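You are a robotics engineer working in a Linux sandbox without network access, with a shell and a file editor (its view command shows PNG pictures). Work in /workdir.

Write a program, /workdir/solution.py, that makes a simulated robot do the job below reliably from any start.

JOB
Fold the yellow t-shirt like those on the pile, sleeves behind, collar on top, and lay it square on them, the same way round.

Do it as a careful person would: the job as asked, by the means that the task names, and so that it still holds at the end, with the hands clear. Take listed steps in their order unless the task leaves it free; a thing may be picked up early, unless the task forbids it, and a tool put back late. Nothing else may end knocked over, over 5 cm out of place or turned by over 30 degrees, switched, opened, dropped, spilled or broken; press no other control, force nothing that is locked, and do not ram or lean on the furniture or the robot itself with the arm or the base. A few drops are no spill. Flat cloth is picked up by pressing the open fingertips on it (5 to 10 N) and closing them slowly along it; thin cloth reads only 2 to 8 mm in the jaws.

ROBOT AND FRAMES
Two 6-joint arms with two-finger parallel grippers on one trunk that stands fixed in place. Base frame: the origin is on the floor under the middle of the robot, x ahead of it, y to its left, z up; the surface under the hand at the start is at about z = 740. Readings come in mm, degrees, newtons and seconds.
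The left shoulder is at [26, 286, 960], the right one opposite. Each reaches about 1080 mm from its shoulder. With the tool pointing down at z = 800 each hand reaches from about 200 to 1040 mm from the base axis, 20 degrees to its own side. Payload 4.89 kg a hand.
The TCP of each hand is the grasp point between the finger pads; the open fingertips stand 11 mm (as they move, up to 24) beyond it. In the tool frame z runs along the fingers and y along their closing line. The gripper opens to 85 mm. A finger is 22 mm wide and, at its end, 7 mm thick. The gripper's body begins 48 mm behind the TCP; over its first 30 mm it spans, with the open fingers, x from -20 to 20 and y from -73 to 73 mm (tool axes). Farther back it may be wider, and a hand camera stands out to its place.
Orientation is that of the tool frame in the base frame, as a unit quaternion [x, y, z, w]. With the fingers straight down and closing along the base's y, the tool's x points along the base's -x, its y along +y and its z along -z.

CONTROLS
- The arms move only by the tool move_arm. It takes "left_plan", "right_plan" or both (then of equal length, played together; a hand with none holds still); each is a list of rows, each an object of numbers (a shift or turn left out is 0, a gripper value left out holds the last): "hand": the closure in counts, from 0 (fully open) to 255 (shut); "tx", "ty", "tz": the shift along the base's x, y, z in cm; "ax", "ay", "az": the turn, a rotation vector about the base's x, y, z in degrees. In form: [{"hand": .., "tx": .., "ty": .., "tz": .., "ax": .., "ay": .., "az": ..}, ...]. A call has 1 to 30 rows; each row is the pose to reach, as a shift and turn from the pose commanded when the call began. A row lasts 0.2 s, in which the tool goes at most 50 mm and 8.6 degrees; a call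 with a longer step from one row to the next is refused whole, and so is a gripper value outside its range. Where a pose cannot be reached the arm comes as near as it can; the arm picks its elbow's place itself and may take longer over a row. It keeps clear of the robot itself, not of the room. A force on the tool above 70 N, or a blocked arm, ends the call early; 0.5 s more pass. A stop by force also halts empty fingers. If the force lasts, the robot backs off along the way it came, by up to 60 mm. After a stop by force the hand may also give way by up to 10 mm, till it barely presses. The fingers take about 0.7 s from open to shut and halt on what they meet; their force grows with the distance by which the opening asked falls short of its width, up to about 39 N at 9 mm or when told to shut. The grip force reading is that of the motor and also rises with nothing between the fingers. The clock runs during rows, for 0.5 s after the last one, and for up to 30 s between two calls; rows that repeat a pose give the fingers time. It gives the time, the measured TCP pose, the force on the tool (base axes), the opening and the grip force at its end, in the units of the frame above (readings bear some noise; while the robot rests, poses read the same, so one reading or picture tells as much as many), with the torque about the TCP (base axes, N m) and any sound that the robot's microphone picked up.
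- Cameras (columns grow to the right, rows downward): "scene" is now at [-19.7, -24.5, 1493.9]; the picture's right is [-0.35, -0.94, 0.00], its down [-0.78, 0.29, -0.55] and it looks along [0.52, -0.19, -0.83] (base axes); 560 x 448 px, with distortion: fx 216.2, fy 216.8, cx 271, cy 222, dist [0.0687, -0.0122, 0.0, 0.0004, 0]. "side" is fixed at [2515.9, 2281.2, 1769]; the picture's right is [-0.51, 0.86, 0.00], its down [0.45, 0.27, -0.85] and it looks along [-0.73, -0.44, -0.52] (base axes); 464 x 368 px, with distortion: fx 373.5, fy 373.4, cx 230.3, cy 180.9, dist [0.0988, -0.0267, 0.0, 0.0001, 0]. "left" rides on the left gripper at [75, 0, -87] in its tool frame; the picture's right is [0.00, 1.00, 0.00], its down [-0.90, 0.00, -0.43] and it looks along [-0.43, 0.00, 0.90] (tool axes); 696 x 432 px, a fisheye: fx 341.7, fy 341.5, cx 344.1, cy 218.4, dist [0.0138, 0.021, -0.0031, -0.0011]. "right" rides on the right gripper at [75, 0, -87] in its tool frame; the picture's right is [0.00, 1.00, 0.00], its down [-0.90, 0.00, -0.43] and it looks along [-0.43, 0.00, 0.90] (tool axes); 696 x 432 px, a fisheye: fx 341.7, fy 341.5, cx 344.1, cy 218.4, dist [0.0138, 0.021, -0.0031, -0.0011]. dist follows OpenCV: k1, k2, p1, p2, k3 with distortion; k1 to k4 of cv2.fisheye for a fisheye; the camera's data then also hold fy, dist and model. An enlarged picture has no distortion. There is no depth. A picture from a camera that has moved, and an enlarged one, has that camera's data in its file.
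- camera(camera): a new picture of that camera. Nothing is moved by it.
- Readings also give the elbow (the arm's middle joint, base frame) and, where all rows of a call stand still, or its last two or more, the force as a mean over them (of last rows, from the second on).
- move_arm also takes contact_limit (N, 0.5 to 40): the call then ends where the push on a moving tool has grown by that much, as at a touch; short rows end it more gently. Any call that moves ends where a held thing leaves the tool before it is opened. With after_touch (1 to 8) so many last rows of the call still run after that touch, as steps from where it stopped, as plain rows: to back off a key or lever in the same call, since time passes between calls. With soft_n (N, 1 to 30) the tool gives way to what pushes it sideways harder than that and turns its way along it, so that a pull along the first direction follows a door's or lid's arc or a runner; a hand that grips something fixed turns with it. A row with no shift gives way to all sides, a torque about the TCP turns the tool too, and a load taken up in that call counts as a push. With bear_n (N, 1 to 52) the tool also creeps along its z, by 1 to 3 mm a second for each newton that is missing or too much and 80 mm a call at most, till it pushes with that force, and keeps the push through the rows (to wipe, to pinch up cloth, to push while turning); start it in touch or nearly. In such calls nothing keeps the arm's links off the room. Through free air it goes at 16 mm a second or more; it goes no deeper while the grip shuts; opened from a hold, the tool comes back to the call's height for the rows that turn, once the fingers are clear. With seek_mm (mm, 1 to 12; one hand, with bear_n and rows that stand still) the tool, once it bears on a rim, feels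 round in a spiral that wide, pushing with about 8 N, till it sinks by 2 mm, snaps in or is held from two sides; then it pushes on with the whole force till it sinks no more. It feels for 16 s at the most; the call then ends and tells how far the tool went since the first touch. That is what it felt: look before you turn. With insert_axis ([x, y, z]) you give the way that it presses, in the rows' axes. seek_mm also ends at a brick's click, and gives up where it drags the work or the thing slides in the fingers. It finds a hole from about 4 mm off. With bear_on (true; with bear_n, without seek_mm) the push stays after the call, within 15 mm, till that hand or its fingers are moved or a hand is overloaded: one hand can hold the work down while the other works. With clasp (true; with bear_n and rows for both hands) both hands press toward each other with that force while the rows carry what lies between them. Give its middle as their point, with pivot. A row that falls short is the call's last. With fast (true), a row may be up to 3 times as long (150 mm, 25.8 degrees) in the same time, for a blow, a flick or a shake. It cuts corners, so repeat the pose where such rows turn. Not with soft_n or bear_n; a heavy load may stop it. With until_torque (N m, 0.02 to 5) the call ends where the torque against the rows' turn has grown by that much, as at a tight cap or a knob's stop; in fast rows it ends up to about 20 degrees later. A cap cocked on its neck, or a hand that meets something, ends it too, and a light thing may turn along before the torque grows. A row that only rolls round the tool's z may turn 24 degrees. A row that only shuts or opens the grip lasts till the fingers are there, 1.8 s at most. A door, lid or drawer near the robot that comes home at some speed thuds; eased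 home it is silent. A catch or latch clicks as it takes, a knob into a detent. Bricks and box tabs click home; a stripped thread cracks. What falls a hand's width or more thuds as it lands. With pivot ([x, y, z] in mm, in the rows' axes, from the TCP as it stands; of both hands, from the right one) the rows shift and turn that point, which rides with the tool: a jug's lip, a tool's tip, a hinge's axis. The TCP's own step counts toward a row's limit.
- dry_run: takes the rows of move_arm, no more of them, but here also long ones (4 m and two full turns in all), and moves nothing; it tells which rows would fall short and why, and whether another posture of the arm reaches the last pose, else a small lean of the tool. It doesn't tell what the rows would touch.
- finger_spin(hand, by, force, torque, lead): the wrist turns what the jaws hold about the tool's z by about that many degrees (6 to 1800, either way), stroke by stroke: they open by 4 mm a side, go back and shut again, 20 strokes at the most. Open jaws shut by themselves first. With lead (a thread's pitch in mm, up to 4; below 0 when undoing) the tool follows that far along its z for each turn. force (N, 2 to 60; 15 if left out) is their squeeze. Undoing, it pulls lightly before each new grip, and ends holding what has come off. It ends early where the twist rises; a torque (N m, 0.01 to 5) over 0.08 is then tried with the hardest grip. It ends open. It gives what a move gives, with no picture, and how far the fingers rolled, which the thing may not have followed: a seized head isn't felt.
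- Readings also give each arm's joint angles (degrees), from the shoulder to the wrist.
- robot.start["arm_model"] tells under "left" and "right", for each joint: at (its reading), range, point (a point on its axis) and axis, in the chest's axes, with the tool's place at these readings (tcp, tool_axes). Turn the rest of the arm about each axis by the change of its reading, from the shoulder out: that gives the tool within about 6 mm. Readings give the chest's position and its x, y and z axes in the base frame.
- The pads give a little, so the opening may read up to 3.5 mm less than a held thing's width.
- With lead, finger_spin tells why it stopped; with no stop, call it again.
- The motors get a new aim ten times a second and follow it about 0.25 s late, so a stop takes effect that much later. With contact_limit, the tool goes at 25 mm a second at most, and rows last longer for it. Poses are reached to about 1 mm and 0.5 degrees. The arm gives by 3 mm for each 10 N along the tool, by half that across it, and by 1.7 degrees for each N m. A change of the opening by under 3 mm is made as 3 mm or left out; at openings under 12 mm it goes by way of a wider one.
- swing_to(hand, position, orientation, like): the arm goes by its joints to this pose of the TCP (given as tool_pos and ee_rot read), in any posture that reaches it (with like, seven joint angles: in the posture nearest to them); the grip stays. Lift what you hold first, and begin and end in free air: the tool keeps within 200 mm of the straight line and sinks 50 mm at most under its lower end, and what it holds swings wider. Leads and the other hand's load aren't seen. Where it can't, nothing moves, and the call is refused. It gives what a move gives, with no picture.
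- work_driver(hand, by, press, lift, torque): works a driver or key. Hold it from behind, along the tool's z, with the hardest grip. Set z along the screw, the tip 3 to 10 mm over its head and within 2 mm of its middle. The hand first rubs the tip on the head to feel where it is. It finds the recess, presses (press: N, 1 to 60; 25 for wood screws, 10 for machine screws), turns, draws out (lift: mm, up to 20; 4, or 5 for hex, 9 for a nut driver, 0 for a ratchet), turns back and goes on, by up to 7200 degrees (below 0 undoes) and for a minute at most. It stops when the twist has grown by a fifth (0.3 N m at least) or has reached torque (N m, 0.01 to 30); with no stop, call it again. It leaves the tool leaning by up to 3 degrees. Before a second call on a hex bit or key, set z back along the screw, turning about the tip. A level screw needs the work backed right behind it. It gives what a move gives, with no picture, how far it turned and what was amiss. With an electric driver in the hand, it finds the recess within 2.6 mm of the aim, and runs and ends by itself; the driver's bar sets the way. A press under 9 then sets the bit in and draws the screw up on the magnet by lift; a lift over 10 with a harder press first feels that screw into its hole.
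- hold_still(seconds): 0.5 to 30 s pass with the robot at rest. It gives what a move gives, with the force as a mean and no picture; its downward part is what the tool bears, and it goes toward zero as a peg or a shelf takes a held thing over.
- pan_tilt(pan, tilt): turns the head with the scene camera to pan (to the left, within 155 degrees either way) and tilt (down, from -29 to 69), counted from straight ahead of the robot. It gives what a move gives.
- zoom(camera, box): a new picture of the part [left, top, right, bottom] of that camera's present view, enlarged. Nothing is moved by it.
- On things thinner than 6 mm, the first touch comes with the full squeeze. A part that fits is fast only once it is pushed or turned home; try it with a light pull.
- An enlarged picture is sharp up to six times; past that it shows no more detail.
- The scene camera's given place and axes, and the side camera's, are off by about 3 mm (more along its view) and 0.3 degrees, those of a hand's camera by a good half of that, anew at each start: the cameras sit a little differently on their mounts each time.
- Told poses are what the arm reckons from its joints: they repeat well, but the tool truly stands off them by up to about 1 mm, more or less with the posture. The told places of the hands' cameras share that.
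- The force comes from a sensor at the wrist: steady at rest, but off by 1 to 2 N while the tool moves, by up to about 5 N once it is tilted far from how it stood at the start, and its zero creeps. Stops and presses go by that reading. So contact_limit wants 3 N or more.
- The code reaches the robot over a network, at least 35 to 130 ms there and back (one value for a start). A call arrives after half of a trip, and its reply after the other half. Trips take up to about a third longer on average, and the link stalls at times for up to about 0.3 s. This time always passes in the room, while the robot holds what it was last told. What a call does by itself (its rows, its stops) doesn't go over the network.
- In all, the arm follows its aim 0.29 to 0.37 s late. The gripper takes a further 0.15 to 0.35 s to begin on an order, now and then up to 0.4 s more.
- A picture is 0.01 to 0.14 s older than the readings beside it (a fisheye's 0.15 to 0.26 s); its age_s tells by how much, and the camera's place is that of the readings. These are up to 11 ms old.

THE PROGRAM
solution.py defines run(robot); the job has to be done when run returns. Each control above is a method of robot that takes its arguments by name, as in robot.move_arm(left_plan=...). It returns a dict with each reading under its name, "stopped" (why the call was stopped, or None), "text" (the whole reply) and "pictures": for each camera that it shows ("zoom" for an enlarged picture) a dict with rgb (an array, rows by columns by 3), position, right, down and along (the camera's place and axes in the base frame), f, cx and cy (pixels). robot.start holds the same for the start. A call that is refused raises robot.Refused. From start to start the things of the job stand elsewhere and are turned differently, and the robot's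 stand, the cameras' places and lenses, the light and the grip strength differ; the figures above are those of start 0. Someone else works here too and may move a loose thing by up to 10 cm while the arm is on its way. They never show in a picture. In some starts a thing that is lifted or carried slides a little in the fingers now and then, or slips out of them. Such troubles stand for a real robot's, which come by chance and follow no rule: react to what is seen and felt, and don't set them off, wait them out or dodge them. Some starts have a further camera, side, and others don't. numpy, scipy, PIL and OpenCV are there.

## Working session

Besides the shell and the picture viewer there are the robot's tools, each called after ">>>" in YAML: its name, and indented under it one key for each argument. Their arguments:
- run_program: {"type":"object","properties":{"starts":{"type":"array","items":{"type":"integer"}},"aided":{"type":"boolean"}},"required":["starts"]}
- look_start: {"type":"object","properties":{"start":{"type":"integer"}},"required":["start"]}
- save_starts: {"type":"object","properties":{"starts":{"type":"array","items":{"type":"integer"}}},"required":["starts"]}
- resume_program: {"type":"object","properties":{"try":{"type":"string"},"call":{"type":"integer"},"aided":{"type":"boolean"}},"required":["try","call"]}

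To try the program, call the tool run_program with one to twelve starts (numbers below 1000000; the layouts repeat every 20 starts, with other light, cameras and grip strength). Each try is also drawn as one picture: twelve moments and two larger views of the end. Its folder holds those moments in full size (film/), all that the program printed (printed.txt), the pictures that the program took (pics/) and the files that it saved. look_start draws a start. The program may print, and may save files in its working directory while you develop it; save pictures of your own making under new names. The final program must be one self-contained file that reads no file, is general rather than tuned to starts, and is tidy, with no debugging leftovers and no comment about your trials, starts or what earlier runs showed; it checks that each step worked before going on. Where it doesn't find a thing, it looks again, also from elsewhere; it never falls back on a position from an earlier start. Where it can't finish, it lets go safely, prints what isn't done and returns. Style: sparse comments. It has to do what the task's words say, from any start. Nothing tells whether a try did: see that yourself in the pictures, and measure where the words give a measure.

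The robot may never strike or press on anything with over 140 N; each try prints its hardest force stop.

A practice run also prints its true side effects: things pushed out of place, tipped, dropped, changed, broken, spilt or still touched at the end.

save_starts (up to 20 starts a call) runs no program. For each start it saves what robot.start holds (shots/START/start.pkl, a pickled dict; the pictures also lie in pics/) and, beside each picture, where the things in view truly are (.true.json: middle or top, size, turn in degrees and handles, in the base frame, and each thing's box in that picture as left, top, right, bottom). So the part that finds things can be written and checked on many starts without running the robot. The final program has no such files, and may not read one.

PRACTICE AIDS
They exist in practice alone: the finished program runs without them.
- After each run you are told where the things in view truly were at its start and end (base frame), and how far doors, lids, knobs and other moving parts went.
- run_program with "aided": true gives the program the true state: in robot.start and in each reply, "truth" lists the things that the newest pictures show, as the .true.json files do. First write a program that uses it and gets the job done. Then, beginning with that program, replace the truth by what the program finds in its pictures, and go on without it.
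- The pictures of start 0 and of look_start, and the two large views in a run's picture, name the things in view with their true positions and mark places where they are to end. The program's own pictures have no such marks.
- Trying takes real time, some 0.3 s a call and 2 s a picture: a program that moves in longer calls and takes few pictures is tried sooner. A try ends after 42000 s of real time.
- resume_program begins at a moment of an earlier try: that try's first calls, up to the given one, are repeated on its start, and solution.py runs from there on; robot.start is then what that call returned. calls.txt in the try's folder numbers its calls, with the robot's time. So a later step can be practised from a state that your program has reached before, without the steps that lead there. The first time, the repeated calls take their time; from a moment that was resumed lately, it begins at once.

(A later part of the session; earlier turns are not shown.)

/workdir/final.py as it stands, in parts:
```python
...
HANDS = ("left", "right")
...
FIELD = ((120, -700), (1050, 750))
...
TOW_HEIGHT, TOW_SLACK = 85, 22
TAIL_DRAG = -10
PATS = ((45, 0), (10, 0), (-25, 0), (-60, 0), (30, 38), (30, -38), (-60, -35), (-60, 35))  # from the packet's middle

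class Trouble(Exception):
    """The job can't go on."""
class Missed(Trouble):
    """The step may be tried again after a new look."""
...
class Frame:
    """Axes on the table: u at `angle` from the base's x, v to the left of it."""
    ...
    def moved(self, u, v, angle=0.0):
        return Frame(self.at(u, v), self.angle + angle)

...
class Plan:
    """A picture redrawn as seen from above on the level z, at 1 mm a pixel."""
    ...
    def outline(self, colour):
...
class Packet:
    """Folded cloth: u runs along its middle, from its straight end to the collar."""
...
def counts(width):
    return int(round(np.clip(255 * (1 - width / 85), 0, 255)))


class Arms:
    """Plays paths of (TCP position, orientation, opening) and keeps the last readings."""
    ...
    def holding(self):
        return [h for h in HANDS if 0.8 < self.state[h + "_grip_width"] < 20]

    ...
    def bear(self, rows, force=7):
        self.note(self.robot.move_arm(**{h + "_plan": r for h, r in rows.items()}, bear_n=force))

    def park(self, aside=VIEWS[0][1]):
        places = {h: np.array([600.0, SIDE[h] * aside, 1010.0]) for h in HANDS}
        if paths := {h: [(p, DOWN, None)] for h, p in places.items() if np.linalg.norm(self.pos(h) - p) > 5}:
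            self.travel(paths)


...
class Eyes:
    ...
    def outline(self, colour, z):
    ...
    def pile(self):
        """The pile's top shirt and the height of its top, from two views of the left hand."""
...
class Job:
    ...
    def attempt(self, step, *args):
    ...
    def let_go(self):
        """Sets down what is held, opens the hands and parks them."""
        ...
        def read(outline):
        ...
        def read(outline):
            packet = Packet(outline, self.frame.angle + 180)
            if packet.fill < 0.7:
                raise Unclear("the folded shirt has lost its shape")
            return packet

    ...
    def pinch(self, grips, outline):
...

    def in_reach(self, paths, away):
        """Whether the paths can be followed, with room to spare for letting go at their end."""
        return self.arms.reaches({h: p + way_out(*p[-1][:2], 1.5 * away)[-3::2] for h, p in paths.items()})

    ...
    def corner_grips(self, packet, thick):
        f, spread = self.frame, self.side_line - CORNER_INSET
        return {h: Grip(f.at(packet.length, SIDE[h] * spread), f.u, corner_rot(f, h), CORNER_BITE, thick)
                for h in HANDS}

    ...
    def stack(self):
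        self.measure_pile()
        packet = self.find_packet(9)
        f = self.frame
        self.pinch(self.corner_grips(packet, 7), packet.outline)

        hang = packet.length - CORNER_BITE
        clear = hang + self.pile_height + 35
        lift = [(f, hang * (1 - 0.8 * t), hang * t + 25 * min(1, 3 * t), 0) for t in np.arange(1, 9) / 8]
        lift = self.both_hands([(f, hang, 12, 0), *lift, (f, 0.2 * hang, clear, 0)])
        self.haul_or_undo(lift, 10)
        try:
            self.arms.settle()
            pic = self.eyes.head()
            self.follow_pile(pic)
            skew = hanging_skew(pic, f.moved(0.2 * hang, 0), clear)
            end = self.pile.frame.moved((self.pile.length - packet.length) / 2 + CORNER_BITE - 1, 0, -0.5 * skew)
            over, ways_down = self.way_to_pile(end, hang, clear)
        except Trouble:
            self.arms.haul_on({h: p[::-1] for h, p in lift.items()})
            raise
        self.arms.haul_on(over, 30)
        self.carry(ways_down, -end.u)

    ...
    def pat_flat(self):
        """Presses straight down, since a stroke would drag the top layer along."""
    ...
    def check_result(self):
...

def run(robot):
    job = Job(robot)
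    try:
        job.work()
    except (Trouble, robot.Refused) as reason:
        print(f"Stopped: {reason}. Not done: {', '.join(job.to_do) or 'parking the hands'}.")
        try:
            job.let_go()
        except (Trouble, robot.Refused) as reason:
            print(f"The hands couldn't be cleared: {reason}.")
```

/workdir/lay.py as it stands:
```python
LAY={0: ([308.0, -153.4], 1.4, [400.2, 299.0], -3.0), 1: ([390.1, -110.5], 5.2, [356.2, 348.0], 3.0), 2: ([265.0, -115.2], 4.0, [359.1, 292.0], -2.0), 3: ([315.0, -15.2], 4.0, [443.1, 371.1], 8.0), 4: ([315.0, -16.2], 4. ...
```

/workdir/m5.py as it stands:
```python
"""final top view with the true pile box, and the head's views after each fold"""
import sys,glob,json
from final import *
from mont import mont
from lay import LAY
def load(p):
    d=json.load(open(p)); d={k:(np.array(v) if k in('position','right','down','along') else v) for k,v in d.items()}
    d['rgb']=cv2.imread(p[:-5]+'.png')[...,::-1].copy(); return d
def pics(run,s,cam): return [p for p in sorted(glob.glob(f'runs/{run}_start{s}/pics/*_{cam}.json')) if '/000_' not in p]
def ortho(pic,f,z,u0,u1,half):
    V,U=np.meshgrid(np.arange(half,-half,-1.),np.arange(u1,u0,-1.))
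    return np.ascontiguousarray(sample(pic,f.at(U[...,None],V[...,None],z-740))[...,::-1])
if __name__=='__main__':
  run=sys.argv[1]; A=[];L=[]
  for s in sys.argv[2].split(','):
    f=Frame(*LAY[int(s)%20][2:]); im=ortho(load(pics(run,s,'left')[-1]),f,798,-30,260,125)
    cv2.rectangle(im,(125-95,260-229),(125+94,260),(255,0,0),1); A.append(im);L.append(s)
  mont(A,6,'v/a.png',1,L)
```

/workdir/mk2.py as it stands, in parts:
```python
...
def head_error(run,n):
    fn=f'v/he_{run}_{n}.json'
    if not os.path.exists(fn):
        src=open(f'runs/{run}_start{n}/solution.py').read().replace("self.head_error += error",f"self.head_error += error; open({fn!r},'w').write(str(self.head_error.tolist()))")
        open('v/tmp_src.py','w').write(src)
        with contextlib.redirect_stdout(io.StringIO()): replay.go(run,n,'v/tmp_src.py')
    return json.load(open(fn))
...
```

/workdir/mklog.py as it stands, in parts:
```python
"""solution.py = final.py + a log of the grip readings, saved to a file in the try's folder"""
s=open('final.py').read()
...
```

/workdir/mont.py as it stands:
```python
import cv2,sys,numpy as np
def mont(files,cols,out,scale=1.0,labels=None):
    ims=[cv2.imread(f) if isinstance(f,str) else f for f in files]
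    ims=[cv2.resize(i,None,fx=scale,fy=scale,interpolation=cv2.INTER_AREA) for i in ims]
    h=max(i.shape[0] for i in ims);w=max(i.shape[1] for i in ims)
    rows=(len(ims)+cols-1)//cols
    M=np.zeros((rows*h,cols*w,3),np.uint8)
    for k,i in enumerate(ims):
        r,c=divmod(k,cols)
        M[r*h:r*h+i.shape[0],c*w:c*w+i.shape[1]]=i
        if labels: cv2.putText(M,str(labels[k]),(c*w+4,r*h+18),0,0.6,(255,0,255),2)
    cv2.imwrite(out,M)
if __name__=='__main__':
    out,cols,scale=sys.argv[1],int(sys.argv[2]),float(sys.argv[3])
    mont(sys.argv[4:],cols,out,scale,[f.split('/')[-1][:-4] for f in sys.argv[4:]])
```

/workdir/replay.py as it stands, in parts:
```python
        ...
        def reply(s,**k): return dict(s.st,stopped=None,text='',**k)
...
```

View /workdir/v/a.png

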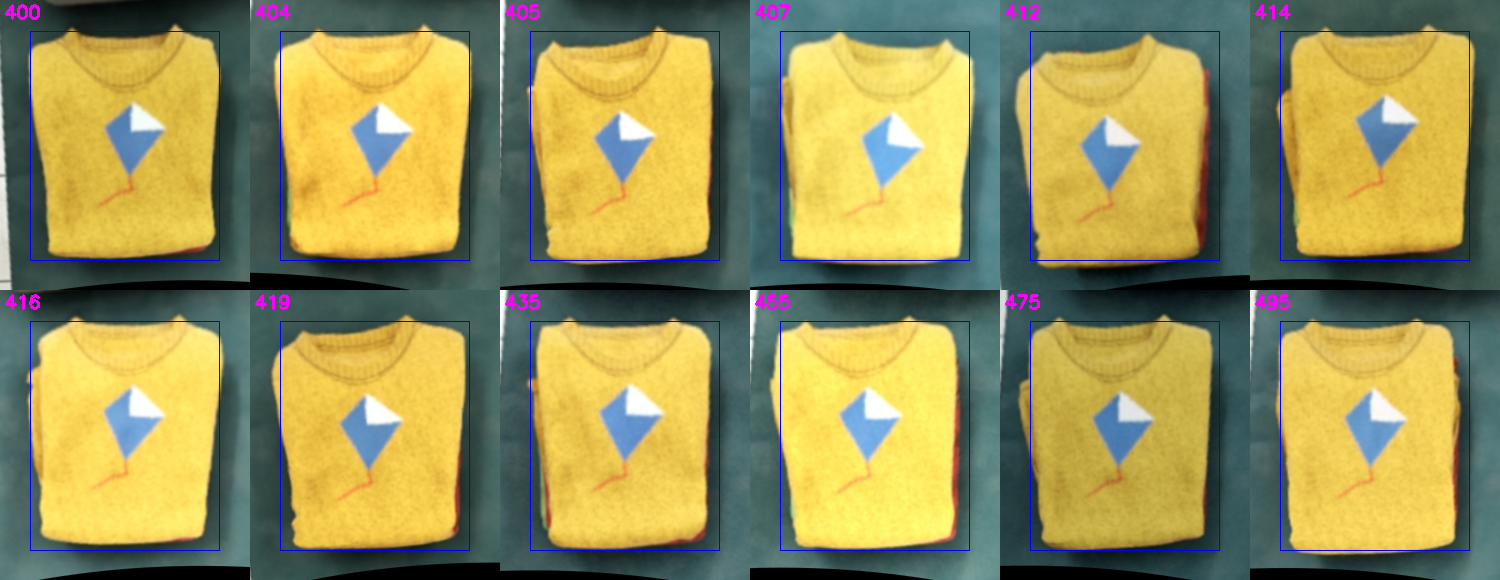

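```bash
cd /workdir && python3 - <<'E'
s=open('final_055.py').read()
def rep(a,b):
    global s
    assert s.count(a)==1,a
    s=s.replace(a,b)
rep('''TAIL_DRAG = -10
''','''FIRM_GRIP = 10
TAIL_DRAG = -10
''')
rep('''    def in_reach(self, paths, away):
''','''    def firm_up(self):
        """Squeezes again where a grip reads weak, while the cloth still lies on the table."""
        arms = self.arms
        for width in (4, 7, 4):
            if weak := [h for h in HANDS if arms.state[h + "_gripper_force"] < FIRM_GRIP]:
                arms.bear({h: [{"hand": counts(w)} for w in (width, 0, 0)] for h in weak})
        if len(arms.holding()) < 2:
            raise Missed("the fingers didn't keep the cloth")

    def in_reach(self, paths, away):
''')
rep('''        self.pinch(self.corner_grips(packet, 7), packet.outline)
''','''        self.pinch(self.corner_grips(packet, 7), packet.outline)
        self.firm_up()
''')
open('final.py','w').write(s)
E
cat > mkfrom.py <<'E'
"""solution.py = final.py, going on from the packet's pinch of an earlier try (its pile and packet are read from that try's pictures)"""
import sys,pickle,numpy as np,replay,importlib
def state(run,n):
    import io,contextlib
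    keep={}
    src=open(f'runs/{run}_start{n}/solution.py').read()+'''
_p=Job.pinch
def _pinch(self,grips,outline):
    import sys,builtins
    if sys._getframe(1).f_code.co_name=="stack":
        builtins.KEPT=(self.pile.outline.tolist(),float(self.pile_height),outline.tolist(),float(self.frame.angle)); raise Trouble("kept")
    return _p(self,grips,outline)
Job.pinch=_pinch
'''
    open('/tmp/_keep.py','w').write(src)
    with contextlib.redirect_stdout(io.StringIO()): replay.go(run,n,'/tmp/_keep.py')
    import builtins; return builtins.KEPT
def make(run,n,extra=''):
    s=open('final.py').read(); s=s[:s.index('def run(robot):')]
    s+=f'''
KEPT={state(run,n)!r}
_note=Arms.note
def note(self,reply):
    r=_note(self,reply)
    if "left_tool_pos" in reply and self.holding(): print(*["%s %.1f/%.1f"%(h[0],reply[h+"_grip_width"],reply[h+"_gripper_force"]) for h in HANDS],reply["clock"],reply.get("stopped") or "")
    return r
Arms.note=note
{extra}
def run(robot):
    job=Job(robot); job.pile=Packet(np.array(KEPT[0])); job.pile_height=KEPT[1]; job.eyes.pan=0
    packet=Packet(np.array(KEPT[2]),KEPT[3]+180); job.frame=packet.frame.moved(packet.length,0,180)
    def once(name,value=None):
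        def f(*a): delattr(job,name); return value
        setattr(job,name,f)
    once("measure_pile"); once("find_packet",packet); once("pinch")
    try:
        job.attempt(job.stack); job.arms.park(); job.pat_flat(); job.check_result(); job.arms.park()
    except Trouble as e: print("Stopped",e); job.let_go()
'''
    open('solution.py','w').write(s)
E
python3 -c "import mkfrom; mkfrom.make('055','415')" && python3 -m py_compile solution.py && echo ok
```

```text
ok
```

>>> resume_program:
  try: "055_start415"
  call: 104

```text
start 415: the program ran to its end; ended at 182 s after 46 calls; force stops 0; side effects: none; picture: runs/061_start415/film.png
truly, at the start (base frame, mm): yellow t-shirt middle [534.0, -50.0, 742.0], its own corners (two of the hem, then the upper outer ends) [[753.0, 132.0, 742.0], [777.0, -200.0, 742.0], [437.0, -310.0, 743.0], [402.0, 193.0, 743.0]], the middle of its top edge [332.0, -65.0, 742.0], 100% lying open; folded t-shirt middle [554.0, 338.0, 771.0], turned -85.0 degrees; folded t-shirt middle [566.0, 346.0, 750.0], turned -87.0 degrees; jam jar middle [593.0, -459.0, 773.0], turned -90.0 degrees; jam jar middle [514.0, -502.0, 773.0], turned -90.0 degrees; jar clip middle [438.0, -464.0, 760.0], turned -84.0 degrees; washing basket middle [840.0, 315.0, 777.0], turned -88.0 degrees; jam jar middle [593.0, -545.0, 773.0], turned -90.0 degrees; jam jar middle [514.0, -588.0, 773.0], turned -90.0 degrees; jar clip middle [438.0, -560.0, 760.0], turned -94.0 degrees; jar clip middle [359.0, -512.0, 760.0], turned -97.0 degrees; jam jar middle [593.0, -631.0, 773.0], turned -90.0 degrees
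truly, at the end (base frame, mm): yellow t-shirt middle [554.0, 344.0, 792.0], its own corners (two of the hem, then the upper outer ends) [[629.0, 459.0, 763.0], [632.0, 293.0, 792.0], [615.0, 384.0, 792.0], [621.0, 317.0, 787.0]], the middle of its top edge [673.0, 345.0, 779.0], 31% lying open; folded t-shirt middle [554.0, 338.0, 771.0], turned -85.0 degrees; folded t-shirt middle [566.0, 346.0, 750.0], turned -87.0 degrees; jam jar middle [593.0, -459.0, 773.0], turned -90.0 degrees; jam jar middle [514.0, -502.0, 773.0], turned -90.0 degrees; jam jar middle [593.0, -545.0, 773.0], turned -90.0 degrees; jar clip middle [438.0, -464.0, 760.0], turned -84.0 degrees; washing basket middle [840.0, 315.0, 777.0], turned -88.0 degrees; jam jar middle [514.0, -588.0, 773.0], turned -90.0 degrees; jar clip middle [438.0, -560.0, 760.0], turned -94.0 degrees; jam jar middle [593.0, -631.0, 773.0], turned -90.0 degrees; jar clip middle [359.0, -512.0, 760.0], turned -97.0 degrees; jar clip middle [438.0, -656.0, 760.0], turned -81.0 degrees; jar clip middle [359.0, -608.0, 760.0], turned -87.0 degrees
l 4.9/23.0 r 5.9/16.7 114.2 
l 4.9/22.7 r 5.9/16.6 117.2 
l 4.9/22.5 r 5.9/16.2 118.3 
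l 3.5/22.8 r 5.2/15.2 123.5 
l 3.5/22.4 r 5.2/14.7 127.6 
The shirt measures 237 x 195 mm, the pile 219 x 177 mm; edges within 20 mm, turned by -2 degrees.
```

```bash
cd /workdir && python3 -c "import mkfrom; mkfrom.make('055','415','FIRM_GRIP=0')" && python3 -m py_compile solution.py && echo ok
```

```text
ok
```

>>> resume_program:
  try: "055_start415"
  call: 104

```text
start 415: the program ran to its end; ended at 139 s after 19 calls; force stops 0; side effects: none; picture: runs/062_start415/film.png
truly, at the start (base frame, mm): yellow t-shirt middle [534.0, -50.0, 742.0], its own corners (two of the hem, then the upper outer ends) [[753.0, 132.0, 742.0], [777.0, -200.0, 742.0], [437.0, -310.0, 743.0], [402.0, 193.0, 743.0]], the middle of its top edge [332.0, -65.0, 742.0], 100% lying open; folded t-shirt middle [554.0, 338.0, 771.0], turned -85.0 degrees; folded t-shirt middle [566.0, 346.0, 750.0], turned -87.0 degrees; jam jar middle [593.0, -459.0, 773.0], turned -90.0 degrees; jam jar middle [514.0, -502.0, 773.0], turned -90.0 degrees; jar clip middle [438.0, -464.0, 760.0], turned -84.0 degrees; washing basket middle [840.0, 315.0, 777.0], turned -88.0 degrees; jam jar middle [593.0, -545.0, 773.0], turned -90.0 degrees; jam jar middle [514.0, -588.0, 773.0], turned -90.0 degrees; jar clip middle [438.0, -560.0, 760.0], turned -94.0 degrees; jar clip middle [359.0, -512.0, 760.0], turned -97.0 degrees; jam jar middle [593.0, -631.0, 773.0], turned -90.0 degrees
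truly, at the end (base frame, mm): yellow t-shirt middle [576.0, 267.0, 798.0], its own corners (two of the hem, then the upper outer ends) [[590.0, 217.0, 741.0], [618.0, 232.0, 782.0], [635.0, 289.0, 795.0], [528.0, 242.0, 744.0]], the middle of its top edge [655.0, 203.0, 746.0], 19% lying open; folded t-shirt middle [554.0, 338.0, 771.0], turned -85.0 degrees; folded t-shirt middle [566.0, 346.0, 750.0], turned -87.0 degrees; jam jar middle [593.0, -459.0, 773.0], turned -90.0 degrees; jam jar middle [514.0, -502.0, 773.0], turned -90.0 degrees; jam jar middle [593.0, -545.0, 773.0], turned -90.0 degrees; jar clip middle [438.0, -464.0, 760.0], turned -84.0 degrees; washing basket middle [840.0, 315.0, 777.0], turned -88.0 degrees; jam jar middle [514.0, -588.0, 773.0], turned -90.0 degrees; jar clip middle [438.0, -560.0, 760.0], turned -94.0 degrees; jam jar middle [593.0, -631.0, 773.0], turned -90.0 degrees; jar clip middle [359.0, -512.0, 760.0], turned -97.0 degrees; jar clip middle [438.0, -656.0, 760.0], turned -81.0 degrees; jar clip middle [359.0, -608.0, 760.0], turned -87.0 degrees
l 5.9/2.9 r 6.6/7.1 115.0 
l 5.9/2.6 r 6.6/7.7 116.2 
l 0.0/15.0 r 5.9/6.2 119.4 stopped in row 10 (left hand): the held thing left the tool; the commanded pose is now the measured one
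l 0.0/14.5 r 5.9/6.1 122.0 
l 0.0/14.9 r 4.9/22.7 126.0 
Stopped the shirt lies off the pile
```

```bash
cd /workdir && cp final.py solution.py
```

```text
(no output)
```

```bash
cd /workdir && cat > w2.py <<'E'
from m5 import *
def sq(im): return cv2.resize(im,(int(im.shape[1]*420/im.shape[0]),420),interpolation=cv2.INTER_CUBIC)
f=Frame(*LAY[15][2:]); Zs=[load(p) for p in pics('055',415,'zoom')]
A=[]
for z in Zs[-4:]:
    o=Plan(z,746,*FIELD).outline('yellow'); pk=Packet(o,180+LAY[15][1]); g=pk.frame.moved(pk.length,0,180); print(pk.length,pk.width,pk.fill,g.angle)
    A.append(sq(ortho(z,g,749,-20,470,150)))
sc=load(pics('061',415,'scene')[-1]); A.append(sq(sc['rgb'][200:300,225:335,::-1]))
for p in pics('061',415,'left')[-2:]: A.append(sq(ortho(load(p),f,798,-30,260,150)))
cv2.imwrite('v/b.png',cv2.resize(np.hstack(A),None,fx=0.8,fy=0.8,interpolation=cv2.INTER_AREA))
E
python3 w2.py
```

```text
447.45845055737203 163.75150561437138 0.9211202313460978 4.002505710002566
232.31306376904197 170.13725581574423 0.9232579403591296 4.641321885928619Traceback (most recent call last):
  File "/workdir/w2.py", line 6, in <module>
    o=Plan(z,746,*FIELD).outline('yellow'); pk=Packet(o,180+LAY[15][1]); g=pk.frame.moved(pk.length,0,180); print(pk.length,pk.width,pk.fill,g.angle)
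  File "/workdir/final.py", line 153, in outline
    raise Unclear(f"no {colour} shirt in view")
final.Unclear: no yellow shirt in view
```

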